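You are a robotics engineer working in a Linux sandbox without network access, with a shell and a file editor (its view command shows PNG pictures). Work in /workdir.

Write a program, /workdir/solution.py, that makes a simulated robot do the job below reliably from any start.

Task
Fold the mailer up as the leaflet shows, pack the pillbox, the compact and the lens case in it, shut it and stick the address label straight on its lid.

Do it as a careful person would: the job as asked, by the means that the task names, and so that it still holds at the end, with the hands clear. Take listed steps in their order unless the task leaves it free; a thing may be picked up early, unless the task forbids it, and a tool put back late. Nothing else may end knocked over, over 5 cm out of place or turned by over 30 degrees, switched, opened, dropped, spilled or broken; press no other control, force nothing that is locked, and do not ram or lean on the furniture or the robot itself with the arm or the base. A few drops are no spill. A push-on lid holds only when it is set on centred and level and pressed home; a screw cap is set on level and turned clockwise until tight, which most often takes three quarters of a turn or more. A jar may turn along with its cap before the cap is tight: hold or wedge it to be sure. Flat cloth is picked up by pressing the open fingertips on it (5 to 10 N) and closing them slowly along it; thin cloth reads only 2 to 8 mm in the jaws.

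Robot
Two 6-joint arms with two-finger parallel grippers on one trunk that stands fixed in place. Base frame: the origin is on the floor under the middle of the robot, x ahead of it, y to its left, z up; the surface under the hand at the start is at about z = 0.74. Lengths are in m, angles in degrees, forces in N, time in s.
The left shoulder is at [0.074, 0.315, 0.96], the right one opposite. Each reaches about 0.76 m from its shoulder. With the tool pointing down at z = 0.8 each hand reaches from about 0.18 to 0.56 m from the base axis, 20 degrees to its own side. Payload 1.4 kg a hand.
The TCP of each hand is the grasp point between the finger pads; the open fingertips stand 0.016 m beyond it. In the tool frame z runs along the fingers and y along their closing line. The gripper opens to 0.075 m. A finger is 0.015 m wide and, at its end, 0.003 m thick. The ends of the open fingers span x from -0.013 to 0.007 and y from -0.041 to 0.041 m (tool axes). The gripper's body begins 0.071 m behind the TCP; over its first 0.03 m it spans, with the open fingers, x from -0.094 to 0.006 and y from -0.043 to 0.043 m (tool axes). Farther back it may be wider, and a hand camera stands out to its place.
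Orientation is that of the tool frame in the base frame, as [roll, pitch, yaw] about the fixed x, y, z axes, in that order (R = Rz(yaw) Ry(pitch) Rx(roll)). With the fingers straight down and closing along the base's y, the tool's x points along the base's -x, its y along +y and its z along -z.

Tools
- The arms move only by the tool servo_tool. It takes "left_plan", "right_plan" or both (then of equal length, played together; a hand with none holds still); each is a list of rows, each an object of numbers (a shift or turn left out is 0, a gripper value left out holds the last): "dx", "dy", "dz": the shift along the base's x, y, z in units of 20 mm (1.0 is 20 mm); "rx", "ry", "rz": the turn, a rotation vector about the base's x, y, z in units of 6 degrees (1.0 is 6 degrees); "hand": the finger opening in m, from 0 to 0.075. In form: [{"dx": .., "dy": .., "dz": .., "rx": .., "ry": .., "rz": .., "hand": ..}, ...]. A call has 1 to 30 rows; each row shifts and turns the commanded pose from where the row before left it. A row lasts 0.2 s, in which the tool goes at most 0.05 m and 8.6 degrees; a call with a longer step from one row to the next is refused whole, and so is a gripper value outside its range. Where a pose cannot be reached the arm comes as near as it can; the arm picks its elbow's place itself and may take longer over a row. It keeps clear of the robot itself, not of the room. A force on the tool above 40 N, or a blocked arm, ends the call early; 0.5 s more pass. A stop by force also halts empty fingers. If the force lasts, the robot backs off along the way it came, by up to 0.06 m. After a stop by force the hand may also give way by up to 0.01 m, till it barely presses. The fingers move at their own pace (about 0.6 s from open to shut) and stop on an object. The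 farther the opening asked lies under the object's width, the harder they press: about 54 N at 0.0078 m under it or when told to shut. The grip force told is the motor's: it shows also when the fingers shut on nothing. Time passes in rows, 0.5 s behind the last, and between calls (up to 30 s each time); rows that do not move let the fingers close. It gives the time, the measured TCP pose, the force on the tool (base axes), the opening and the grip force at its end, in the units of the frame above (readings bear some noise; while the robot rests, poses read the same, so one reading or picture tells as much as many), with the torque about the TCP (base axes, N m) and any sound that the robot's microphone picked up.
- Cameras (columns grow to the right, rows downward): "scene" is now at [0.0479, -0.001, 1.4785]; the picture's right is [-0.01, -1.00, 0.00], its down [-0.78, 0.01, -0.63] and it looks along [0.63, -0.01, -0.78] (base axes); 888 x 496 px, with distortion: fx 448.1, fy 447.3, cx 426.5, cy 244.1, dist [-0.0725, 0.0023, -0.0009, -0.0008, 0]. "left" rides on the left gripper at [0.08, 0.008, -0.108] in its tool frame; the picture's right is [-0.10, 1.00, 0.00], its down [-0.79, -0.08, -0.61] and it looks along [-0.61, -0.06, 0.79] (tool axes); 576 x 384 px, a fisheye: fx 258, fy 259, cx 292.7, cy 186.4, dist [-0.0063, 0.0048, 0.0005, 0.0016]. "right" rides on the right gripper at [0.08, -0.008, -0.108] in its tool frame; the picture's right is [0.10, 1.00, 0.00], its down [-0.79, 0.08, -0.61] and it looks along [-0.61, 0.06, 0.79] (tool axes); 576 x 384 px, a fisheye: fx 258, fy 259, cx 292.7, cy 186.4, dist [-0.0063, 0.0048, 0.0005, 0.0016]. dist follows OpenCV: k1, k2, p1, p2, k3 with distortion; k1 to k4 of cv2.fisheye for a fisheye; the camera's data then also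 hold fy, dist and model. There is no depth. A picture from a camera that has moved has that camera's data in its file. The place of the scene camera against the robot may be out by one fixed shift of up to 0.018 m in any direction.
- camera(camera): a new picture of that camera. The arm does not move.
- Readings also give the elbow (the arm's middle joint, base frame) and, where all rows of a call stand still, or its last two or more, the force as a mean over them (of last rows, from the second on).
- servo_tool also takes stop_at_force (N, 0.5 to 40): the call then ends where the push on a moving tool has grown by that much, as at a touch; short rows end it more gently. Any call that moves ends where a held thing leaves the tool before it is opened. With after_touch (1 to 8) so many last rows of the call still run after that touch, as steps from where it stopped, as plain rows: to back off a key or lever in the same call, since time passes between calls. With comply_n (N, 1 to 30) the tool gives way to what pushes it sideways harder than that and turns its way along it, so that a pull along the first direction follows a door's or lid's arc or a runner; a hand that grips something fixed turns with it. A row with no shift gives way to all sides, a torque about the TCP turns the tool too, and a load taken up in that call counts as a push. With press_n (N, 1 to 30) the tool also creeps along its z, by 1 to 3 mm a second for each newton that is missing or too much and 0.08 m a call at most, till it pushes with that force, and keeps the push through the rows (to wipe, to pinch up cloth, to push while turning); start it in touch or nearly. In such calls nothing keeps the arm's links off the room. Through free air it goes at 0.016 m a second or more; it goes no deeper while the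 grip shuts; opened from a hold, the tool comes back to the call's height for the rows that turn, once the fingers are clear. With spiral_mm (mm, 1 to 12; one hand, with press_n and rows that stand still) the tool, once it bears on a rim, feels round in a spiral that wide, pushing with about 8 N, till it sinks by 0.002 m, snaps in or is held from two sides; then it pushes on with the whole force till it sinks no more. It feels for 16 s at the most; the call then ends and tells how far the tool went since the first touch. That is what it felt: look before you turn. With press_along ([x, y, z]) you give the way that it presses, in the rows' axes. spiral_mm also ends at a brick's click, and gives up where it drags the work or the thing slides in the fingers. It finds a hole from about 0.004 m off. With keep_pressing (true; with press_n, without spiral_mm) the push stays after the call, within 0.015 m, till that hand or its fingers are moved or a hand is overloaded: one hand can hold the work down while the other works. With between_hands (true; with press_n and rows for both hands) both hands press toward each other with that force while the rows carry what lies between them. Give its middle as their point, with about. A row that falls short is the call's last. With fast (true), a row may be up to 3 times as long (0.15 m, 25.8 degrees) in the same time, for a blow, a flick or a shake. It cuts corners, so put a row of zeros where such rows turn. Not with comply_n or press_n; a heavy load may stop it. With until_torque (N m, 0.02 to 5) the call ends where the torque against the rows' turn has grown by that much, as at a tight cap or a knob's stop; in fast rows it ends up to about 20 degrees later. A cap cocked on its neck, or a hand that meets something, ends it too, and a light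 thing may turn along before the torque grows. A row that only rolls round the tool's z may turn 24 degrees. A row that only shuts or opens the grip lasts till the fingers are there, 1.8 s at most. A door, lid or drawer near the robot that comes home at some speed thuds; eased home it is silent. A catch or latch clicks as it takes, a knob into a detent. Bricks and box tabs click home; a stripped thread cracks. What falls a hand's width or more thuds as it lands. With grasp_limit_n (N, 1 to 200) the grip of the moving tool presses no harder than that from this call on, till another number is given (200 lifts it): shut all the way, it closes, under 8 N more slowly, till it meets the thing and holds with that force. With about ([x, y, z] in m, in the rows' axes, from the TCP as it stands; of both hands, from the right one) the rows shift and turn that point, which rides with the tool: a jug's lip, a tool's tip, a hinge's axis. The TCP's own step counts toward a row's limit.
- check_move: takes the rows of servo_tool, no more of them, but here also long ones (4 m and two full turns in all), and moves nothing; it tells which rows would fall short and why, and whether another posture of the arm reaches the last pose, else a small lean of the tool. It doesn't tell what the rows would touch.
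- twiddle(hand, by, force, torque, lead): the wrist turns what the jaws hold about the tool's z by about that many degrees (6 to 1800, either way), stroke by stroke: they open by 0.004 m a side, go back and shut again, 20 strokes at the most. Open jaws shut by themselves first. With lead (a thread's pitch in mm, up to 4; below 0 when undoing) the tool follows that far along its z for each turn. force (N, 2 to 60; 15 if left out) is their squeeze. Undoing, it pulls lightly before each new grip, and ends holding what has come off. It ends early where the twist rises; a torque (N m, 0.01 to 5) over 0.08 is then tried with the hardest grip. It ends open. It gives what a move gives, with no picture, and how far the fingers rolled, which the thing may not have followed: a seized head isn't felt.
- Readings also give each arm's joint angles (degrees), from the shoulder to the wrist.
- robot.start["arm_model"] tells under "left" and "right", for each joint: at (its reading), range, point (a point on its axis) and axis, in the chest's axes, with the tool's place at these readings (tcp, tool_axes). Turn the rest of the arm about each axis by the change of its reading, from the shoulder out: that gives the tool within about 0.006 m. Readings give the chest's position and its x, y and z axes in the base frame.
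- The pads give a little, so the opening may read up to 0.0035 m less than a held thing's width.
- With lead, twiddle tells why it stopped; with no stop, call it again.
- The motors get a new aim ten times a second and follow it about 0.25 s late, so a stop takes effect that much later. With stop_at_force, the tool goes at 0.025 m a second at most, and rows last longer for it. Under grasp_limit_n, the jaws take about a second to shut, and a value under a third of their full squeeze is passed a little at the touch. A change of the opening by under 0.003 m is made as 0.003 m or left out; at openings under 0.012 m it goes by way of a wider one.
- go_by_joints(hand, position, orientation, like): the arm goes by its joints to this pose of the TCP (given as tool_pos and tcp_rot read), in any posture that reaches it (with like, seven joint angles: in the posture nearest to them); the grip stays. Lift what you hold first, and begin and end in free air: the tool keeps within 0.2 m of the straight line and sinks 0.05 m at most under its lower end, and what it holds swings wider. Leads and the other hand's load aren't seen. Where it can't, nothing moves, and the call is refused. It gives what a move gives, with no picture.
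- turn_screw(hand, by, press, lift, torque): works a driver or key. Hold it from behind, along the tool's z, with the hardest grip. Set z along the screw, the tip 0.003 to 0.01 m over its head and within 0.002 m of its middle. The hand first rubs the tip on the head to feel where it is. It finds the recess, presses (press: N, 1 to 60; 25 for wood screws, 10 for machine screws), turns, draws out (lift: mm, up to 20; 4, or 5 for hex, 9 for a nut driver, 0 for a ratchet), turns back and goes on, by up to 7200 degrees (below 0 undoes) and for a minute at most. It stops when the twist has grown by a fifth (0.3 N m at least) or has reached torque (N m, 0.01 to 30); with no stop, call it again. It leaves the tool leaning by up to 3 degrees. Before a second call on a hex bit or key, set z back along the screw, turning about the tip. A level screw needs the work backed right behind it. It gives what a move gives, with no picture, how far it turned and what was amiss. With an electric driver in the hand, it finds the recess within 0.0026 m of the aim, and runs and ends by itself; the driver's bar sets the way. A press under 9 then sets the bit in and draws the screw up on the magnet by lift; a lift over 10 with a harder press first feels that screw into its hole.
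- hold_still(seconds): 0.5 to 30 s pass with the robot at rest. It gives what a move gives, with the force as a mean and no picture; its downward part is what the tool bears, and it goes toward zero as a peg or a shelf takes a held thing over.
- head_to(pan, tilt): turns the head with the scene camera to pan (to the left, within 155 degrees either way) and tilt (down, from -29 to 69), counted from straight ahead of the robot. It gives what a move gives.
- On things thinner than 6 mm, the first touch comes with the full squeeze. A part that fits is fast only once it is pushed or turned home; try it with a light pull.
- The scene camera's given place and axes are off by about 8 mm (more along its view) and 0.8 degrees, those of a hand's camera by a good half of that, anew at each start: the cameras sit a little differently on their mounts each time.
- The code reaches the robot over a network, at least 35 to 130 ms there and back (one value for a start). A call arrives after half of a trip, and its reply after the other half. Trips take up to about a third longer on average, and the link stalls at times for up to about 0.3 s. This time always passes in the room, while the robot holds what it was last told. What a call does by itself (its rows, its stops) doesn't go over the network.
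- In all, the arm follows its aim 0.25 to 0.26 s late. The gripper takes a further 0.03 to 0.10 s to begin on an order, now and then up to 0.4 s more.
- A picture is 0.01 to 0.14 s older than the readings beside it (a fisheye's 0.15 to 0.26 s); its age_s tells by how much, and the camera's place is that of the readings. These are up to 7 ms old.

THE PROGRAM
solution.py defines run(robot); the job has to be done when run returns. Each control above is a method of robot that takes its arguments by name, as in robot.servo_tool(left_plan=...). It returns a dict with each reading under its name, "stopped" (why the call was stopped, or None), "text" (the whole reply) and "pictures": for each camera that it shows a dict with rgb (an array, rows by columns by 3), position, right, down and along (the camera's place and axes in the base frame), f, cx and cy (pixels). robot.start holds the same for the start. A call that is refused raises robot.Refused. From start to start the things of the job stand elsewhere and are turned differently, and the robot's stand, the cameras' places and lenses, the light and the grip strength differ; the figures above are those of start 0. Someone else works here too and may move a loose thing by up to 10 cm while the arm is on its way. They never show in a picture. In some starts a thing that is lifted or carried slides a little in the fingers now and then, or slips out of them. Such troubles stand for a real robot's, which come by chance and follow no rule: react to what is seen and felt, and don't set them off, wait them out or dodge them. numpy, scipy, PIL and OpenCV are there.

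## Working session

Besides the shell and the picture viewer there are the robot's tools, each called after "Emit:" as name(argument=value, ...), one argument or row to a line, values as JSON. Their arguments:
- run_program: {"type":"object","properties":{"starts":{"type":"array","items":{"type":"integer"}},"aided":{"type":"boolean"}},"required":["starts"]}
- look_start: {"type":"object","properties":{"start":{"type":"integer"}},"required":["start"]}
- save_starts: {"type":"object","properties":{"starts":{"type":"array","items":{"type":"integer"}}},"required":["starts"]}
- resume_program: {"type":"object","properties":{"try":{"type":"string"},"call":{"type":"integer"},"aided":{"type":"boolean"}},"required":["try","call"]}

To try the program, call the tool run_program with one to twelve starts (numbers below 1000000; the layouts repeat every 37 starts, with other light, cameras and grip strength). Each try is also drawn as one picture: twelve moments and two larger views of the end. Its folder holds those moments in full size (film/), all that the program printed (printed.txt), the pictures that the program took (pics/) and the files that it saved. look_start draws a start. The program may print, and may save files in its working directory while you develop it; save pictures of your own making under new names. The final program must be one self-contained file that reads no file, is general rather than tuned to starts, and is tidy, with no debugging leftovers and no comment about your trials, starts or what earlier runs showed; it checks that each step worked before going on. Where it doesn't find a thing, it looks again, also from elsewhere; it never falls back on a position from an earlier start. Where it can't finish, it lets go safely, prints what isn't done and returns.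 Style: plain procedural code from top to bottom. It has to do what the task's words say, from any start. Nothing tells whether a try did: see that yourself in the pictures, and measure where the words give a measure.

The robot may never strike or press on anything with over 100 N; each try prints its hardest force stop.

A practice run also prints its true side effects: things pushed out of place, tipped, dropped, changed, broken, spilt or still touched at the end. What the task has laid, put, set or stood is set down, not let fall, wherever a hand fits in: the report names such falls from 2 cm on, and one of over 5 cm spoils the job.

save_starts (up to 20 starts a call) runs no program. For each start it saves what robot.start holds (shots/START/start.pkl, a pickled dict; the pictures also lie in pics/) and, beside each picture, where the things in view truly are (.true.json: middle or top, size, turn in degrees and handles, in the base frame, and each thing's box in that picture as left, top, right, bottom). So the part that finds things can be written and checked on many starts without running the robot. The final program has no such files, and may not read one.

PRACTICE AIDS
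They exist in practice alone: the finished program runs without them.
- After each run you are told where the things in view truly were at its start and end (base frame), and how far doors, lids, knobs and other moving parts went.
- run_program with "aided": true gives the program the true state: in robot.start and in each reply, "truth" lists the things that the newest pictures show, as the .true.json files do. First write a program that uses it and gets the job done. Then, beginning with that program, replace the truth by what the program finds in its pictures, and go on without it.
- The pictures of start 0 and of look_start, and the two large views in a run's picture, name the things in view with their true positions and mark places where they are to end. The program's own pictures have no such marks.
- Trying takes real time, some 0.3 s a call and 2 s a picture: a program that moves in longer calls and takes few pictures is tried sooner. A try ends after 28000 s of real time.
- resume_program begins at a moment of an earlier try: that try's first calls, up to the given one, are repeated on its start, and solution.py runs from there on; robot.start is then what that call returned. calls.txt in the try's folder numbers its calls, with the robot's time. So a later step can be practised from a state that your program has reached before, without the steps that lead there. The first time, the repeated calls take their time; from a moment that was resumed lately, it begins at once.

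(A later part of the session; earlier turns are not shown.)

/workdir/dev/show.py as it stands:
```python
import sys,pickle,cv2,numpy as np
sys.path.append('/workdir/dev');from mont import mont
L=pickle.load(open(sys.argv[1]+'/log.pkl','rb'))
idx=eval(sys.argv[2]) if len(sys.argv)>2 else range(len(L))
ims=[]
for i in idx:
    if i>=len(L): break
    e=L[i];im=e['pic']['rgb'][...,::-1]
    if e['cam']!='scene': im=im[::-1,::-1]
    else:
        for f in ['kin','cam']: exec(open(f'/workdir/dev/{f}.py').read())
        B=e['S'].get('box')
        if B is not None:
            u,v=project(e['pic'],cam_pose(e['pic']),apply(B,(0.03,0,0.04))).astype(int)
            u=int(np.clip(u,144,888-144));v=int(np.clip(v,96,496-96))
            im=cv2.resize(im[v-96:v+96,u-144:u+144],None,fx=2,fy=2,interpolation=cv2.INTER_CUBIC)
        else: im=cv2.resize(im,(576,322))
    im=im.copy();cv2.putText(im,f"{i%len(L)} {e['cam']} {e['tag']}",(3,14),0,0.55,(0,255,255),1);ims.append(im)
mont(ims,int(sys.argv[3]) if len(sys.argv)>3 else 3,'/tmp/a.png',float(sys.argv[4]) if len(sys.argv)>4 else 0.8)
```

```bash
cd /workdir; cat dev/act.py; cat dev/paths.py; cat dev/exp39.py
```

```text
def floor_at(th): return about((0.0565,0,0),ry(np.radians(th)))
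def wall(a): return panel_frames({'front':a})['front']
def up(T,z): return frame(None,(0,0,z))@T
def wait(t): S['reply']=S['robot'].hold_still(seconds=t)
def hold(h,T,force=18,high=0.08):
    move(**{h:[(up(T,high),0.0),up(T,0.016)]});settle(h)
    move(**{h:[T,(None,None,(0,0,-force))]},speed=0.03)
def let_go(h,high=0.09):
    unload(h);move(**{h:[up(wanted(h),0.01),up(wanted(h),high)]})
def pry(h,E,heading,pitch,L=0.063,shut=True):
    s=1 if heading==270 else -1;w=0.075;d=E[:3,0]
    def f(z,roll,x,w=w): return E@pose((x,0,z),heading,pitch,s*roll,(0.005,-s*w/2,0))
    x=-L-0.003+w
    move(**{h:[(f(0.1,2,x),w),f(0.012,2,x)]});settle(h)
    move(**{h:f(0.002,2,x)},speed=0.015)
    move(**{h:[(None,None,d*1.5+(0,0,-10)),(None,None,d*3+(0,0,-22))]},rest=2)
    for stage in range(2):
        squeeze(h,13,1,0.045)
        g=S['reply'][h+'_gripper_width'];x=(inv(E)@where(h)@(0.005,-s*g/2,0,1))[0];note('squeezed',g,'inner at %.1f'%(x*1000))
        move(**{h:[(f(0.002,roll,x,g),None,d*1+(0,0,-22)) for roll in (-5,-15,-28,-36,-43)]},speed=0.06,rest=2)
        g=S['reply'][h+'_gripper_width'];note('rolled',g,(inv(E)@where(h)@(0.005,-s*g/2,0,1))[:3]*1000);look('rolled',h)
        move(**{h:[(f(0.002,-43,x),w,d*1.5+(0,0,-12))]},options=dict(grasp_limit_n=200))
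        if stage and not shut:
            unload(h);move(**{h:[f(0.02,-40,x+0.01),f(0.1,-10,x)]});return
        move(**{h:[f(0.002,roll,x+0.002) for roll in (-28,-15)]+[(f(0.002,0,x+0.002),None,d*2+(0,0,-22 if stage==0 else -3))]},speed=0.12);look('back',h)
    a=26;D=L*math.sin(math.radians(a))-0.002;keys=[]
    for t in np.radians(np.linspace(a,90,7)):
        g=D/math.tan(t)+0.003/math.sin(t)
        keys.append((E@pose((-L*math.cos(t)-0.0015,0,L*math.sin(t)-D),heading,pitch,0,(0.005,s*g/2,0)),g if t<1.55 else 0.0,(0,0,-2.5,*(0.2*E[:3,1]))))
    move(**{h:keys},speed=0.05,rest=2);tell6('shut',h);look('shut',h)
def key(B,th,al,f=0,m=0,c=0):
    T=B@floor_at(th)@wall(al)@S['G']
    F=B[:3,:3]@ry(np.radians(th))@(c,0,f)
    M=B[:3,1]*m+np.cross(apply(B@floor_at(th),(-0.0565,-0.02,0))-apply(T,(0,0,-TIP)),F)
    return (T,None,np.r_[F,M])
def relax(h,g=None):
    H=S[h];unload(h);H['way']=np.zeros(6);H['want']=joints(h)
    send({h:[(H['want'],H['grip'],NO_PUSH)]*3})
    if g is not None: send({h:[(H['want'],g,NO_PUSH)]*3},grasp_limit_n=200)
def ratchet(h,E,heading,pitch,L=0.063,enough=0.05):
    s=1 if heading==270 else -1;w=0.075;d=E[:3,0]
    def f(z,roll,x,w=w): return E@pose((x,0,z),heading,pitch,s*roll,(0.005,-s*w/2,0))
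    x=-L-0.004+w
    move(**{h:[(f(0.1,2,x),w),f(0.012,2,x)]})
    for stage in range(4):
        settle(h,tries=2)
        move(**{h:f(0.002,2,x)},speed=0.02)
        move(**{h:[(None,None,d*1.5+(0,0,-10)),(None,None,d*3+(0,0,-22))]},rest=2)
        squeeze(h,13,1,0.042)
        g=S['reply'][h+'_gripper_width'];x=(inv(E)@where(h)@(0.005,-s*g/2,0,1))[0];note('squeezed',g,'inner at %.1f'%(x*1000))
        move(**{h:[(f(0.002,roll,x,g),None,d*1+(0,0,-22)) for roll in (-5,-15,-28,-36,-43)]},speed=0.06,rest=6)
        look('rolled',h)
        move(**{h:[(f(0.002,-43,x),w,(0,0,-10))]},options=dict(grasp_limit_n=200))
        done=g-x<enough
        x=0.004
        move(**{h:[(f(0.008,-38,x),None,NO_PUSH)]+([f(0.1,-10,x)] if done else [f(0.01,-20,x),f(0.008,2,x)])});look('back',h)
        if done: return
def show(tag,h,c=None):
    snap(c or h,tag);t={x['name'][7:]:x.get('now') for x in LOG[-1]['truth']}
    note('>>',tag,'z %.1f'%((inv(S['box'])@where(h))[2,3]*1000),S['reply'][h+'_ft_force'],S['reply'][h+'_gripper_width'],S['reply'][h+'_grip_force'],[t.get(k) for k in (h+' outer wall',h+' wall top',h+' inner wall','front wall','back wall')])
def strip(B,h,X,z,pitch,g=None,f=0):
    T=B@pose((X,SIDE[h]*0.0845,z),180,pitch,0);F=np.array((0,0,-f))
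    return (T,g,np.r_[F,np.cross(T[:3,:3]@(0.006,0,-0.071),F)])
def ear_keys(B,h,which,al):
    s=SIDE[h];n='%s %s ear'%(h,which);x=1 if which=='back' else -1
    def at(e,u,heading,pitch,roll,f=0,r=0.034):
        F=panel_frames({which:al,n:e})[n]
        return (B@pose(apply(F,(x*(0.0565+u),s*(0.085+r),-0.006)),-s*heading,pitch,s*roll,(0.002,0,0)),0.0,B[:3,:3]@F[:3,2]*f)
    if which=='front':
        start=(B@pose((-0.118,s*0.116,0.014),-s*115,0,s*16),0.0,NO_PUSH)
        return [up(start[0],0.09),start],[at(0,.014,115,0,26,0.5),at(45,.013,140,0,25,1),at(90,.014,170,8,26,1.4),at(120,.015,185,6,24,1.6),at(140,.014,185,2,20,1.7),at(162,.013,185,0,15,1.8)],[at(135,.016,185,4,20),at(110,.018,180,8,20),at(72,.03,175,12,20)]
    P=lambda p,pitch:B@pose((p[0],s*p[1],p[2]),180,pitch,s*45)
    return [P((0.10,0.18,0.11),15),P((0.105,0.145,0.06),7),P((0.09,0.128,0.012),2)],[at(0,.016,180,0,45,0.5,.041),at(25,.014,180,5,42,1,.04),at(55,.012,180,18,35,1.1,.038),at(90,.012,180,30,22,1.2),at(120,.012,180,38,20,1.3),at(140,.012,180,40,20,1.5),at(162,.012,180,42,15,1.7)],[at(135,.012,180,40,20),at(110,.012,180,38,20),at(72,.025,180,30,25)]
def side_keys(B,h,a0=43):
    s=SIDE[h]
    def at(outer,top,inner,roll,g,f,r=0.037,gap=0.003,t=0.0):
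        n=h+' inner';F=panel_frames({h+' outer':outer,h+' top':top,n:inner})[n]
        p=apply(F,(-0.002,s*(0.158+r),-gap))
        return (B@pose(p,180,15+15*min(1,outer/75),s*roll,(0.005,-s*g/2,0)),g,B[:3,:3]@F[:3,:3]@(0,s*t,f))
    t=math.radians(a0)
    out=B@pose((-0.005,s*(0.169+0.0635*math.cos(t)),max(0.004,0.0635*math.sin(t)-0.018)),180,15,s*22,(0.005,0,0))
    lift=[at(0,0,a,30,0,1.5,0.047,0.005) for a in (35,52) if a>a0+3]
    return [up(out,0.09),out],lift+[at(0,3,74,22,0,2,0.032,0.007),at(15,8,72,22,0.012,2.5,0.033,0.006,0.4),at(35,10,72,20,0.035,2.5,0.035,0.005,0.4),at(55,10,72,16,0.055,2.5,t=0.5),at(75,10,72,12,0.058,2.7,t=0.7),at(90,10,75,8,0.054,3,t=1)],\
        [at(90,10,90,6,0.045,3,0.038,0.002,1),at(90,10,108,2,0.038,3,0.039,0.002,0.5),at(90,12,128,0,0.030,3,0.041,0.002),at(90,15,142,0,0.021,3,0.042,0.0015),at(90,45,128,0,0.014,2,0.044,0.0015)]
def prop_keys(B,h,al):
    s=SIDE[h]
    def at(a,pitch,f=0,Y=0.105,back=0.004):
        F=panel_frames({'back':a})['back']
        return (B@pose(apply(F,(0.0565+0.105,s*Y,-back)),180,pitch,s*48,(0.007,0,0)),0.0,B[:3,:3]@F[:3,2]*f)
    return [at(al,12,0,0.17,0.045),at(al,12,0,0.105,0.045)],[at(al+5,8,0.3,back=0.012),at(91,0,0.8)]
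def span(P,Q,heading,pitch,thick=0.0,x=0.005):
    """Pose and opening that put the fingertips at P (tool -y) and Q (tool +y)."""
    y=unit(Q-P);R0=pose((0,0,0),heading,0,0)[:3,:3]
    ax=unit(R0[:,0]-y*(R0[:,0]@y));R=np.c_[ax,y,np.cross(ax,y)]@ry(-math.radians(pitch))
    return frame(R,(P+Q)/2-R@(x,0,0)),np.linalg.norm(Q-P)-2*thick
def tee(B,h,front,back,fe,be,f=0,z=0):
    s=SIDE[h];F=panel_frames({'front':front,'back':back,h+' front ear':fe,h+' back ear':be})
    a=apply(F[h+' front ear'],(-0.1075,s*0.131,0));b=apply(F[h+" back ear"],(0.110,s*0.126,0))
    T,g=span(*((a,b) if s>0 else (b,a)),180-90*s,0,0.002,0.002)
    return (up(B@T,z),g,(0,0,-f))
def vee(B,h,outer,top,inner,f=0,ri=0.035,ro=0.04,gap=0.0015,pitch=30,fo=0):
    s=SIDE[h];F=panel_frames({h+' outer':outer,h+' top':top,h+' inner':inner})
    a=apply(F[h+' inner'],(-0.002,s*(0.158+ri),-gap));b=apply(F[h+' outer'],(-0.002,s*(0.088+ro),-gap))
    T,g=span(*((a,b) if s>0 else (b,a)),180,pitch)
    return (B@T,g,B[:3,:3]@(F[h+' inner'][:3,2]*f+F[h+' outer'][:3,2]*fo))
def raise_keys(B,h,a0):
    s=SIDE[h]
    def at(outer,top,inner,roll,g,f,r=0.037,gap=0.003,t=0.0):
        n=h+' inner';F=panel_frames({h+' outer':outer,h+' top':top,n:inner})[n]
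        p=apply(F,(-0.002,s*(0.158+r),-gap))
        return (B@pose(p,180,15+10*min(1,outer/60),s*roll,(0.005,-s*g/2,0)),g,B[:3,:3]@F[:3,:3]@(0,s*t,f))
    t=math.radians(a0)
    out=B@pose((-0.005,s*(0.169+0.0635*math.cos(t)),max(0.004,0.0635*math.sin(t)-0.018)),180,15,s*22,(0.005,0,0))
    lift=[at(0,0,a,30,0,1.5,0.047,0.005) for a in (35,52) if a>a0+3]
    return [up(out,0.09),out],lift+[at(0,3,74,24,0,2,0.032,0.007),at(15,8,72,26,0.014,2.5,0.033,0.006,0.4),at(35,10,72,32,0.045,2.5,0.035,0.005,0.4),at(50,10,76,40,0.062,2.5,0.035,t=0.5),at(62,10,84,46,0.058,2.7,0.033,t=0.5),
        vee(B,h,76,10,92,2.5,0.033,0.043,pitch=25,fo=1),vee(B,h,91,10,84,2.5,0.035,0.043,pitch=28,fo=3)]
def ear_hold(B,h,al,g=0.0,f=0,e=90):
    s=SIDE[h];n=h+' back ear';F=panel_frames({'back':al,n:e})[n]
    return (B@pose(apply(F,(0.0565+0.026,s*(0.085+0.034),0)),180,36+al-91,0),g,(0,0,-f))
def take_keys(B,h,a0,D=0.026,L=0.0635,pitch=25):
    s=SIDE[h];keys=[]
    for t in np.radians(np.linspace(a0,90,5)):
        g=D/math.tan(t)+0.003/math.sin(t)+(0.012 if t<1.55 else 0)
        keys.append((B@pose((-0.002,s*(0.158+L*math.cos(t)+0.0015),L*math.sin(t)-D),180,pitch,0,(0.005,s*g/2,0)),g if t<1.55 else 0.0,NO_PUSH))
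    first=frame(None,B[:3,1]*s*0.008)@keys[0][0]
    return [(up(first,0.08),keys[0][1]),first],keys
def grip_key(B,h,outer,psi,m=0,D=0.026,pitch=25,g=None):
    s=SIDE[h];n=h+' inner';F=panel_frames({h+' outer':outer,n:psi-outer})[n];F0=panel_frames({n:90})[n]
    T=B@F@inv(F0)@pose((-0.002,s*0.158,0.0635-D),180,pitch,0,(0.005,0,0))
    return (T,g,B[:3,:3]@panel_frames({h+' outer':outer})[h+' outer'][:3,2]*m)
def vee2(B,h,outer,top,inner,X,pitch,ri=0.035,ro=0.04,f=2.5,fo=2.5,gap=0.0015):
    s=SIDE[h];F=panel_frames({h+' outer':outer,h+' top':top,h+' inner':inner})
    a=apply(F[h+' inner'],(X,s*(0.158+ri),-gap));b=apply(F[h+' outer'],(X,s*(0.088+ro),-gap))
    T,g=span(*((a,b) if s>0 else (b,a)),180,pitch)
    return (B@T,g,B[:3,:3]@(F[h+' inner'][:3,2]*f+F[h+' outer'][:3,2]*fo))
def roll_keys(B,h):
    s=SIDE[h]
    def at(outer,top,inner,roll,g,f,r):
        n=h+' inner';F=panel_frames({h+' outer':outer,h+' top':top,n:inner})[n]
        return (B@pose(apply(F,(0,s*(0.158+r),-0.003)),180,30,s*roll,(0.005,-s*g/2,0)),g,B[:3,:3]@F[:3,2]*f)
    out=B@pose((0,s*0.165,0.085),180,28,s*38,(0.005,-s*0.03,0))
    return [(up(out,0.04),0.06),out],[at(66,2,50,42,0.06,2,0.035),at(74,5,68,46,0.056,2.7,0.033),vee2(B,h,88,9,78,0.003,32,0.033,0.043,fo=1.5),vee2(B,h,91,10,100,0.008,36,0.035,0.038),
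        vee2(B,h,90,10,120,0.014,40,0.036,0.036),vee2(B,h,90,10,140,0.022,44,0.036,0.036),strip(B,h,0.028,0.028,46,0.016),strip(B,h,0.028,0.024,46,0.016)]
FROM='059_start0/state_boxed'
def work():
    h='left'
    for k in SIDE: S[k]['trail']=TRAIL.copy();resync(k)
    B,A=look();tell6('synced',h)
    def thing(n):
        snap('scene',n);t=[t for t in LOG[-1]['truth'] if t['name']==n][0];note(n,t['centre'],t['yaw'],t['tilt'])
        return np.array(t['centre'])+(-0.0075,0.004,0),t['yaw']
    for n,w,X,Y,head in (('pillbox',0.032,0.0,0.0,90),('compact',0.056,-0.008,0.026,180),('lens case',0.03,-0.013,-0.032,90)):
        c,y=thing(n);hd=180 if n=='compact' else (y-90)%180+90
        T=pose((c[0],c[1],0.7545),hd,26,0,(0.002,0,0))
        move(left=[(up(T,0.12),min(0.075,w+0.024)),up(T,0.025)],speed=0.15);settle(h);snap(h,'over')
        move(left=T,speed=0.05);squeeze(h,15,2);tell6('gripped',h);note(S['reply']['left_grip_force'])
        P=B@pose((X,Y,0.0065),head,26,0,(0.002,0,0))
        move(left=[up(T,0.1),up(frame(None,(-0.04,0.1,0))@P,0.11),up(P,0.09),up(P,0.02)],speed=0.15);settle(h);snap(h,'held')
        move(left=[P,(None,None,(0,0,-2))],speed=0.04);tell6('down',h)
        move(left=[(None,w+0.006,NO_PUSH)],rest=2,options=dict(grasp_limit_n=200))
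        if n=='pillbox':
            Q=lambda X,z,roll:B@pose((X,0,z),90,26,-roll,(0.002,0,0))
            move(left=[up(P,0.025),(Q(-0.024,0.03,0),0.0),Q(-0.024,0.008,0),Q(0.0,0.008,4),(Q(0.018,0.008,13),None,(1,0,0)),(Q(0.0,0.02,5),None,NO_PUSH)],speed=0.06)
        move(left=[up(P,0.1),up(frame(None,(-0.04,0.2,0))@P,0.13)],speed=0.15);thing(n);B,A=look()
    park(h);look('packed')
    mark('packed')
```

```bash
cd /workdir; cat dev/kin.py dev/cam.py dev/model.py dev/dbg.py; cat dev/l.sh dev/last.sh; sh dev/b.sh dev/lib.py dev/act.py dev/paths.py dev/exp39.py
```

```text
import math
import re
import numpy as np
import cv2
from scipy.spatial.transform import Rotation as Rot

TABLE = 0.74
SIDE = {'left': 1.0, 'right': -1.0}
Q_LOW = np.radians([-148, -88, 2, -88, -88, -118])
Q_HIGH = np.radians([148, 118, 175, 88, 88, 118])


def rx(a):
    c, s = math.cos(a), math.sin(a)
    return np.array([[1, 0, 0], [0, c, -s], [0, s, c]])


def ry(a):
    c, s = math.cos(a), math.sin(a)
    return np.array([[c, 0, s], [0, 1, 0], [-s, 0, c]])


def rz(a):
    c, s = math.cos(a), math.sin(a)
    return np.array([[c, -s, 0], [s, c, 0], [0, 0, 1]])


def frame(R=None, p=(0, 0, 0)):
    T = np.eye(4)
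    if R is not None:
        T[:3, :3] = R
    T[:3, 3] = p
    return T


def inv(T):
    return frame(T[:3, :3].T, -T[:3, :3].T @ T[:3, 3])


def apply(T, pts):
    return np.asarray(pts, float) @ T[:3, :3].T + T[:3, 3]


def rotvec(R):
    return cv2.Rodrigues(np.ascontiguousarray(R))[0].ravel()


def rotmat(v):
    return cv2.Rodrigues(np.asarray(v, float).reshape(3, 1))[0]


def unit(v):
    v = np.asarray(v, float)
    return v / np.linalg.norm(v)


def links(hand, q):
    """Frames of the six joints and of the TCP."""
    out = []
    T = frame(None, (0.06, 0.3 * SIDE[hand], 0.96))
    steps = ((rz, (0, 0, 0)), (ry, (0.02, 0, 0)), (ry, (0, 0, 0.264)), (ry, (-0.06, 0, 0.245)),
             (rx, (0, 0, 0.074)), (rz, (0, 0, 0)))
    for (turn, shift), a in zip(steps, q):
        T = T @ frame(turn(a), shift)
        out.append(T)
    out.append(T @ frame(None, (0.044, 0, 0.1663)))
    return out


def fk(hand, q):
    return links(hand, q)[-1]


def ik(hand, T):
    """Joint angles for a TCP pose, and the margin (rad) to the nearest limit; below 0 if out of reach."""
    R = T[:3, :3]
    w = T[:3, 3] - R @ (0.044, 0, 0.1663) - (0.06, 0.3 * SIDE[hand], 0.96)
    q1 = math.atan2(w[1], w[0])
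    M = rz(-q1) @ R
    q5 = math.asin(max(-1.0, min(1.0, -M[1, 2])))
    pitch = math.atan2(M[0, 2], M[2, 2])
    if pitch < -0.5:
        pitch += 2 * math.pi
    q6 = math.atan2(M[1, 0], M[1, 1])
    r = math.hypot(w[0], w[1]) - 0.02 - 0.074 * math.sin(pitch)
    z = w[2] - 0.074 * math.cos(pitch)
    a, b, bend = 0.264, math.hypot(0.06, 0.245), math.atan2(0.06, 0.245)
    c = (r * r + z * z - a * a - b * b) / (2 * a * b)
    e = math.acos(max(-1.0, min(1.0, c)))
    q2 = math.atan2(r, z) - math.atan2(b * math.sin(e), a + b * math.cos(e))
    q3 = e + bend
    q = np.array([q1, q2, q3, pitch - q2 - q3, q5, q6])
    margin = min(np.min(q - Q_LOW), np.min(Q_HIGH - q), e - 0.2 if c < 1 else -0.2 - 3 * (c - 1))
    return q, margin


def read_pose(reply, hand):
    R = Rot.from_euler('xyz', reply[hand + '_tcp_rot'], degrees=True).as_matrix()
    return frame(R, reply[hand + '_tool_pos'])


def read_joints(reply, hand):
    a = reply[hand + '_joint angles']
    s = -SIDE[hand]
    return np.radians([s * a[0], a[1], a[3], a[4], s * (a[5] - 90), s * a[6]])


def blend(A, B, s):
    R = rotmat(rotvec(B[:3, :3] @ A[:3, :3].T) * s) @ A[:3, :3]
    return frame(R, A[:3, 3] + s * (B[:3, 3] - A[:3, 3]))


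def row_between(A, B):
    d = (B[:3, 3] - A[:3, 3]) / 0.02
    w = np.degrees(rotvec(B[:3, :3] @ A[:3, :3].T)) / 6
    return dict(zip(('dx', 'dy', 'dz', 'rx', 'ry', 'rz'), map(float, np.r_[d, w])))


def tool(p, z, x):
    """TCP pose with its z along z and its x as near to x as can be."""
    z = unit(z)
    x = unit(np.asarray(x, float) - z * np.dot(x, z))
    return frame(np.c_[x, np.cross(z, x), z], p)


def cam_pose(pic):
    R = np.array([pic['right'], pic['down'], pic['along']], float).T
    u, _, vt = np.linalg.svd(R)
    return frame(u @ vt, pic['position'])


def lens(pic, P):
    """Pixels of points that are given in the camera's axes."""
    P = np.asarray(P, float)
    k = pic['dist']
    if pic['model'] == 'fisheye':
        r = np.hypot(P[..., 0], P[..., 1]) + 1e-9
        t = np.arctan2(r, P[..., 2])
        t2 = t * t
        d = t * (1 + t2 * (k[0] + t2 * (k[1] + t2 * (k[2] + t2 * k[3])))) / r
        x, y = P[..., 0] * d, P[..., 1] * d
    else:
        z = np.maximum(P[..., 2], 1e-3)
        a, b = P[..., 0] / z, P[..., 1] / z
        r2 = np.minimum(a * a + b * b, 3.0)
        d = 1 + r2 * (k[0] + r2 * (k[1] + r2 * k[4]))
        x = a * d + 2 * k[2] * a * b + k[3] * (r2 + 2 * a * a)
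        y = b * d + k[2] * (r2 + 2 * b * b) + 2 * k[3] * a * b
    return np.stack([pic['f'] * x + pic['cx'], pic['fy'] * y + pic['cy']], -1)


def project(pic, C, pts):
    return lens(pic, apply(inv(C), pts))


def rays(pic, uv):
    """Unit directions, in the camera's axes, of pixels."""
    K = np.array([[pic['f'], 0, pic['cx']], [0, pic['fy'], pic['cy']], [0, 0, 1]])
    uv = np.asarray(uv, float).reshape(-1, 1, 2)
    D = np.asarray(pic['dist'], float)
    if pic['model'] == 'fisheye':
        xy = cv2.fisheye.undistortPoints(uv, K, D)
    else:
        xy = cv2.undistortPoints(uv, K, D)
    d = np.c_[xy.reshape(-1, 2), np.ones(len(xy))]
    return d / np.linalg.norm(d, axis=1, keepdims=True)


def on_plane(pic, C, uv, z):
    d = rays(pic, uv) @ C[:3, :3].T
    return C[:3, 3] + d * ((z - C[2, 3]) / d[:, 2:])


def sample(img, uv):
    uv = np.asarray(uv, np.float32)
    return cv2.remap(img, uv[..., 0], uv[..., 1], cv2.INTER_LINEAR, borderMode=cv2.BORDER_CONSTANT)


# The mailer's own axes: origin in the middle of its floor, x toward the lid, y to the left, z up.
CARD = 0.003


def mirrored(half):
    return half + [(x, -y) for x, y in half[::-1] if y]


def make_panels():
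    """Name -> (parent, point on the crease, direction from the crease into the panel, outline)."""
    notch = [(-0.1195 + 0.011 * math.sin(a), 0.011 * math.cos(a)) for a in np.radians([0, 30, 60, 90])]
    notch[-1] = (notch[-1][0], 0)
    corner = [(0.268 + 0.02 * math.sin(a), 0.054 + 0.02 * math.cos(a)) for a in np.radians([0, 30, 60, 90])]
    P = {'floor': (None, (0, 0), (1, 0), mirrored([(-0.0565, 0.088), (0.0565, 0.088)])),
         'front': ('floor', (-0.0565, 0), (-1, 0), mirrored([(-0.0565, 0.085), (-0.1195, 0.085)] + notch)),
         'back': ('floor', (0.0565, 0), (1, 0), mirrored([(0.0565, 0.085), (0.1195, 0.085)])),
         'lid': ('back', (0.1195, 0), (1, 0), mirrored([(0.1195, 0.077), (0.229, 0.077)])),
         'tuck': ('lid', (0.229, 0), (1, 0), mirrored([(0.229, 0.074)] + corner))}
    ear = [(0.060, 0.085), (0.060, 0.136), (0.063, 0.140), (0.1035, 0.140), (0.116, 0.113), (0.1175, 0.085)]
    wing = [(0.122, 0.077), (0.128, 0.097), (0.143, 0.1145), (0.171, 0.133), (0.205, 0.133), (0.223, 0.077)]
    for name, s in SIDE.items():
        def put(part, parent, y, outline):
            P[name + ' ' + part] = (parent, (0, s * y), (0, s), [(a, s * b) for a, b in outline])
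        put('front ear', 'front', 0.085, [(-x, y) for x, y in ear])
        put('back ear', 'back', 0.085, ear)
        put('wing', 'lid', 0.077, wing)
        put('outer', 'floor', 0.088, [(-0.058, 0.088), (-0.058, 0.1513), (0.058, 0.1513), (0.058, 0.088)])
        put('top', name + ' outer', 0.1513, [(-0.054, 0.1513), (-0.054, 0.158), (0.054, 0.158), (0.054, 0.1513)])
        put('inner', name + ' top', 0.158, [(-0.054, 0.158), (-0.052, 0.2215), (0.052, 0.2215), (0.054, 0.158)])
    return P


PANELS = make_panels()


def panel_frames(angles):
    """For each panel, the map from the flat blank to the folded one; angles in degrees."""
    F = {}
    for name, (parent, point, out, _) in PANELS.items():
        if parent is None:
            F[name] = np.eye(4)
            continue
        R = rotmat(np.array([out[1], -out[0], 0.0]) * math.radians(angles.get(name, 0.0)))
        p = np.array([point[0], point[1], 0.0])
        F[name] = F[parent] @ frame(R, p - R @ p)
    return F


def inside(outline, xy):
    """Which of the points lie in the polygon."""
    a = np.asarray(outline)
    b = np.roll(a, -1, 0)
    x, y = xy[..., 0, None], xy[..., 1, None]
    cross = (a[:, 1] > y) != (b[:, 1] > y)
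    at = a[:, 0] + (y - a[:, 1]) * (b[:, 0] - a[:, 0]) / (b[:, 1] - a[:, 1] + 1e-12)
    return (cross & (x < at)).sum(-1) % 2 == 1


def make_rim(step=0.004):
    """Points along the blank's cut edges: panel, place and outward normal."""
    names, pts, normals = [], [], []
    for name, (_, _, _, outline) in PANELS.items():
        a = np.array(outline)
        for p, q in zip(a, np.roll(a, -1, 0)):
            n = max(1, int(round(np.linalg.norm(q - p) / step)))
            out = unit([q[1] - p[1], p[0] - q[0]])
            if inside(a, (p + q) / 2 + out * 0.0005):
                out = -out
            for t in (np.arange(n) + 0.5) / n:
                x = p + t * (q - p)
                if not any(inside(v[3], x + out * 0.0005) for v in PANELS.values()):
                    names.append(name), pts.append([*x, 0]), normals.append([*out, 0])
    return np.array(names), np.array(pts), np.array(normals)


RIM_PANEL, RIM, RIM_OUT = make_rim()


import pickle, time, os
LOG = []
SEEN = {}
np.set_printoptions(precision=1, suppress=True, linewidth=200)
def note(*a):
    with open('log.txt', 'a') as f:
        print('%.0f' % S['reply'].get('t', 0), *a, file=f)
def state():
    return {k: (dict(v) if k in SIDE else v) for k, v in S.items() if k not in ('robot', 'reply')}
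def snap(c, tag=''):
    p = S['robot'].camera(camera=c)
    LOG.append(dict(cam=c, tag=tag, pic=p['pictures'][c], r={k: v for k, v in S['reply'].items() if k not in ('pictures', 'text')},
                    S=pickle.loads(pickle.dumps(state())), truth=p.get('truth')))
    if p.get('truth'):
        note('  pic', len(LOG) - 1, c, tag, '|', ' '.join('%s=%.0f' % (''.join(w[0] for w in t['name'].split()[1:]), t['now']) for t in p['truth'] if 'now' in t and abs(t['now'] - SEEN.get(t['name'], 0)) > 1.5 and not SEEN.update({t['name']: t['now']})),
             *[w for w in [(t['centre'], t['yaw'] + 90, t['tilt']) for t in p['truth'] if t['name'] == 'mailer'] if w != SEEN.get('box') and not SEEN.update(box=w)])
    return p['pictures'][c]
def dump():
    pickle.dump(LOG, open('log.pkl', 'wb'))
def tell(tag, *hands):
    for h in hands:
        B = inv(S['box'])
        note(tag, h, 'at', (B @ where(h))[:3, 3] * 1000, 'off', B[:3, :3] @ (where(h)[:3, 3] - wanted(h)[:3, 3]) * 1000, 'F', S['reply'][h + '_ft_force'], 'g', S['reply'][h + '_gripper_width'])
def mark(name):
    """Checkpoint for resume_program."""
    S['reply'] = S['robot'].hold_still(seconds=0.5)
    pickle.dump(state(), open('state_%s.pkl' % name, 'wb'))
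    note('MARK', name, S['reply']['t'])
def said(r):
    for l in r['text'].split('\n'):
        if l.strip() and not l.startswith(('left_','right_','t:','chest','head')) and 'joints allow' not in l and 'stops so far' not in l:
            note('SAID',l[:200])
            if 'out of reach' in l: raise Failed(l[:60])
cd /workdir; R=$(ls -td runs/*/ | head -1); echo $R; cat $R/log.txt | tail -${1:-60} | cut -c1-${2:-170}
grep hold_still $R/calls.txt | tail -4 | tr "\n" ";"
# usage: last.sh firstpic lastpic cols scale  (montage of LOG pictures of the newest run)
cd /workdir; R=$(ls -td runs/*/ | head -1); python3 dev/show.py $R "$@"
```

Emit:
resume_program(
  try="059_start0",
  call=465,
  aided=true,
)

```text
start 0: the program ran to its end; ended at 849 s after 66 calls; force stops 0; side effects: none; picture: runs/061_start0/film.png
truly, at the start (base frame, m): mailer middle [0.463, 0.016, 0.741], turned -89.0 degrees; pillbox middle [0.403, 0.433, 0.759], turned 62.0 degrees; mailer inside top [0.467, 0.016, 0.743], turned -89.0 degrees; compact middle [0.474, 0.395, 0.758], turned 62.0 degrees; lens case middle [0.544, 0.357, 0.758], turned 62.0 degrees; address label middle [0.436, -0.342, 0.815], turned -82.0 degrees; label feeder middle [0.474, -0.336, 0.777], turned -82.0 degrees; mailer right inner wall middle [0.466, -0.173, 0.741], turned to 0.0 degrees (shut 90.0, open 0.0); mailer right wall top middle [0.465, -0.139, 0.741], turned to 0.0 degrees (shut 90.0, open 0.0); mailer right front ear middle [0.378, -0.095, 0.741], turned to -0.0 degrees (shut 90.0, open 0.0); lost property board middle [0.478, 0.392, 0.745], turned 62.0 degrees; mailer right outer wall middle [0.465, -0.104, 0.741], turned to -0.0 degrees (shut 90.0, open 0.0)
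truly, at the end (base frame, m): mailer middle [0.43, -0.004, 0.741], turned -87.0 degrees; pillbox middle [0.454, -0.006, 0.752], turned -93.0 degrees; mailer inside top [0.434, -0.003, 0.743], turned -87.0 degrees; compact middle [0.411, 0.025, 0.751], turned 63.0 degrees; lens case middle [0.41, -0.034, 0.751], turned -91.0 degrees; address label middle [0.436, -0.342, 0.815], turned -81.0 degrees; label feeder middle [0.474, -0.336, 0.777], turned -81.0 degrees; lost property board middle [0.478, 0.393, 0.745], turned 62.0 degrees; mailer left lid wing middle [0.485, 0.1, 0.86], turned to -1.2 degrees (shut 90.0, open 0.0); mailer left wall top middle [0.426, 0.081, 0.805], turned to 88.1 degrees (shut 90.0, open 0.0); mailer right wall top middle [0.435, -0.089, 0.804], turned to 92.2 degrees (shut 90.0, open 0.0); mailer right lid wing middle [0.496, -0.101, 0.86], turned to -1.4 degrees (shut 90.0, open 0.0); mailer left outer wall middle [0.425, 0.085, 0.773], turned to 89.6 degrees (shut 90.0, open 0.0); mailer right outer wall middle [0.435, -0.092, 0.773], turned to 89.6 degrees (shut 90.0, open 0.0); mailer left inner wall middle [0.426, 0.078, 0.774], turned to 91.2 degrees (shut 90.0, open 0.0); mailer right inner wall middle [0.435, -0.085, 0.773], turned to 87.2 degrees (shut 90.0, open 0.0)
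truly, parts that move: mailer right inner wall turns from 90 (shut) to 0 (open) degrees: 0 at the start, 0 to 87.2 on the way, 87.2 at the end; mailer right wall top turns from 90 (shut) to 0 (open) degrees: 0 at the start, 0 to 92.3 on the way, 92.2 at the end; mailer right front ear turns from 90 (shut) to 0 (open) degrees: -0 at the start, -0 to 89.5 on the way, 89.5 at the end; mailer right outer wall turns from 90 (shut) to 0 (open) degrees: -0 at the start, -0 to 89.6 on the way, 89.6 at the end; mailer right lid wing turns from 90 (shut) to 0 (open) degrees: -1.4 at the start, -1.4 to -1.4 on the way, -1.4 at the end; mailer left wall top turns from 90 (shut) to 0 (open) degrees: 88.2 at the start, 88.1 to 88.2 on the way, 88.1 at the end; mailer left lid wing turns from 90 (shut) to 0 (open) degrees: -1.2 at the start, -1.2 to -1.2 on the way, -1.2 at the end; mailer left outer wall turns from 90 (shut) to 0 (open) degrees: 89.6 at the start, 89.6 to 89.6 on the way, 89.6 at the end
```

```bash
cd /workdir; sh dev/l.sh 80 200 | sed 's/bias.*g / g /' | grep -v '| *$'
```

```text
runs/061_start0/
746   pic 0 scene  | rwt=92 lwt=88 row=90 low=90 riw=87 liw=91 ([0.425, -0.004, 0.741], 1.0, 0)
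746 synced left at [-144.3  412.4  182.8] off [-3.8  9.9 -5.7] rot [ 1.3  2.5 -0.3]  g 0.025
746 pillbox [0.403, 0.433, 0.759] 62.0 0
759 gripped left at [-16.  440.   11.6] off [-2.5  1.1 -2.3] rot [0.3 0.5 0. ]  g 0.0315
759 14.1
770 SAID the left forearm leant on something, up to 12 N
770 SAID stopped in row 20 (left hand): the arm was blocked (forearm on something outside); the commanded pose is now the measured one
771   pic 3 left held | bw=89 fw=89 rbe=90 ([0.425, -0.004, 0.742], 1.0, 1)
773 SAID the left forearm leant on something, up to 11 N
773 down left at [ 7.8 -7.3 13.9] off [ 7.8 -5.5  6.6] rot [-1.3 -1.7 -0.1]  g 0.0315
781   pic 4 scene pillbox |  ([0.429, -0.004, 0.741], 1.0, 0)
781 pillbox [0.453, -0.007, 0.752] -95.0 0
781 compact [0.474, 0.395, 0.758] 62.0 0
794 gripped left at [ 54.3 399.4  16.4] off [0.5 1.3 2.5] rot [-0.4 -0.2  0.2]  g 0.0548
794 14.4
805 down left at [-12.1  30.8   9.8] off [-5.9  4.8  2.4] rot [0.1 1.  0.2]  g 0.0548
810   pic 9 scene compact |  ([0.428, -0.001, 0.741], 0.0, 0)
810 compact [0.409, 0.028, 0.751] 60.0 0
810 lens case [0.544, 0.357, 0.758] 62.0 0
822 gripped left at [109.4 359.7  11.7] off [-7.4  0.1 -2.2] rot [ 0.1  0.5 -0.4]  g 0.0293
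822 13.3
837   pic 13 left held | l=-2 ([0.432, -0.004, 0.741], 3.0, 0)
839 down left at [-16.5 -30.6   6.5] off [-3.5  3.2 -0.9] rot [ 0.8  0.4 -0.1]  g 0.0293
843   pic 14 scene lens case |  ([0.43, -0.004, 0.741], 3.0, 0)
843 lens case [0.41, -0.034, 0.751] -91.0 0
849 MARK packed 848.6
435 699.0 s hold_still;444 715.4 s hold_still;465 744.1 s hold_still;531 848.6 s hold_still;
```

```bash
cd /workdir; sh dev/last.sh "range(0,16)" 4 0.55; cat dev/geo.py | head -80
```

```text
# dev only: shapes of the hands, clearances, drawing
import pickle,sys
for f in ['kin','cam','model','motion']: exec(open(f'/workdir/dev/{f}.py').read())
from scipy.spatial import ConvexHull,cKDTree
np.set_printoptions(precision=1,suppress=True,linewidth=200)
def pose(p,heading,pitch=0,roll=0,point=(0,0,0)):
    R=rz(math.radians(heading))@rx(math.pi+math.radians(roll))@ry(-math.radians(pitch))
    return frame(R,np.asarray(p,float)-R@point)
def boxv(lo,hi): return np.array([[x,y,z] for x in (lo[0],hi[0]) for y in (lo[1],hi[1]) for z in (lo[2],hi[2])],float)
def cyl(a,b,r,n=10):
    a,b=np.array(a,float),np.array(b,float);d=unit(b-a);u=unit(np.cross(d,(0.3,0.5,0.81)));v=np.cross(d,u)
    c=np.array([u*math.cos(t)+v*math.sin(t) for t in np.arange(n)*2*np.pi/n])*r
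    return np.r_[a+c,b+c]
PROFILE=[(-0.003,0),(-0.013,-0.016),(-0.03,-0.036),(-0.052,-0.056),(-0.09,-0.076),(-0.094,-0.087)]
def hand_parts(g):
    P={}
    for s in (1,-1):
        for k,(a,b) in enumerate(zip(PROFILE,PROFILE[1:])):
            P['f%s%d'%('+' if s>0 else '-',k)]=np.array([(x,s*(g/2+t),z) for xm,z in (a,b) for x in (xm,0.007) for t in (0,min(0.003-0.32*z,0.027))])
    P['rail']=boxv((-0.094,-0.048,-0.116),(0.006,0.048,-0.087))
    P['motor']=cyl((-0.044,0,-0.116),(-0.044,0,-0.16),0.03)
    P['cam']=boxv((0.066,-0.02,-0.142),(0.098,0.02,-0.112))
    P['bar']=cyl((-0.02,0,-0.135),(0.075,0,-0.135),0.008,6)
    return P
def arm_parts(h,T,g):
    q,m=tip_ik(h,T);L=links(h,q)
    P={k:apply(T,v) for k,v in hand_parts(g).items()}
    P['j5']=apply(L[4],cyl((-0.04,0,0),(0.033,0,0),0.031))
    P['m5']=apply(L[3],boxv((-0.092,-0.03,0.035),(-0.035,0.03,0.104)))
    P['l4']=apply(L[3],np.r_[boxv((-0.03,-0.03,-0.02),(0.02,0.03,0.025)),boxv((-0.07,-0.03,0.035),(-0.035,0.03,0.04))])
    P['j4']=apply(L[3],cyl((0,-0.04,0),(0,0.04,0),0.035))
    P['fore']=apply(L[2],cyl((-0.06,0,0.02),(-0.06,0,0.245),0.036))
    P['upper']=apply(L[1],cyl((0,0,0),(0,0,0.264),0.045))
    return P,q,m
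def card_parts(B,angles):
    F=panel_frames(angles)
    return {n:apply(B@F[n],[(x,y,z) for x,y in v[3] for z in (-0.0015,0.0015)]) for n,v in PANELS.items()}
def gjk(A,Bv):
    """distance between two convex hulls (0 if they overlap), Frank-Wolfe with exact line search"""
    v=A.mean(0)-Bv.mean(0);lo=0
    for _ in range(60):
        w=A[np.argmin(A@v)]-Bv[np.argmax(Bv@v)];n=np.linalg.norm(v)
        if n<1e-4: return 0.0
        lo=max(lo,w@v/n)
        if n-lo<4e-4: break
        d=w-v;v=v+d*min(1,-(v@d)/(d@d))
    return (lo+np.linalg.norm(v))/2 if lo>0 else 0.0
def nearest(P,Q,n=1,skip=()):
    out=[]
    sp={k:(v.mean(0),np.linalg.norm(v-v.mean(0),axis=1).max()) for k,v in P.items()}
    sq={k:(v.mean(0),np.linalg.norm(v-v.mean(0),axis=1).max()) for k,v in Q.items()}
    c=sorted((np.linalg.norm(sp[a][0]-sq[b][0])-sp[a][1]-sq[b][1],a,b) for a in P for b in Q if a not in skip and b not in skip)
    for lo,a,b in c:
        if len(out)>=n and lo>out[n-1][0]/1000: break
        out.append((round(float(gjk(P[a],Q[b]))*1000,1),a,b));out.sort()
    return out[:n]
def draw(groups,eye,at,size=(480,360),f=900,tag=''):
    """groups: list of (parts,colour). z-buffer by painter on small triangles."""
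    z=unit(np.array(at,float)-eye);x=unit(np.cross(z,(0,0,1)) if abs(z[2])<0.999 else (0,-1,0));R=np.c_[x,np.cross(z,x),z]
    W,Hh=size;img=np.full((Hh,W,3),235,np.uint8);zb=np.full((Hh,W),9.0);yy,xx=np.mgrid[:Hh,:W]
    for parts,col in groups:
        for v in parts.values():
            c=(v-eye)@R;uv=c[:,:2]/c[:,2:]*f+(W/2,Hh/2);hull=ConvexHull(c)
            for s,e in zip(hull.simplices,hull.equations):
                if e[3]<=0: continue
                t=uv[s];x0,y0=np.clip(np.floor(t.min(0)).astype(int),0,size);x1,y1=np.clip(np.ceil(t.max(0)).astype(int)+1,0,size)
                if x1<=x0 or y1<=y0: continue
                m=np.zeros((y1-y0,x1-x0),np.uint8);cv2.fillConvexPoly(m,np.round((t-(x0,y0))*16).astype(np.int32),1,shift=4)
                d=-e[3]/(e[0]*(xx[y0:y1,x0:x1]-W/2)/f+e[1]*(yy[y0:y1,x0:x1]-Hh/2)/f+e[2]-1e-12)
                k=(m>0)&(d<zb[y0:y1,x0:x1])&(d>c[:,2].min()-0.005)
                zb[y0:y1,x0:x1][k]=d[k];img[y0:y1,x0:x1][k]=np.array(col)*(0.45+0.55*abs(e[:3]@unit((0.3,0.6,0.75))))
    cv2.putText(img,tag,(3,14),0,0.5,(0,0,0),1)
    return img
```

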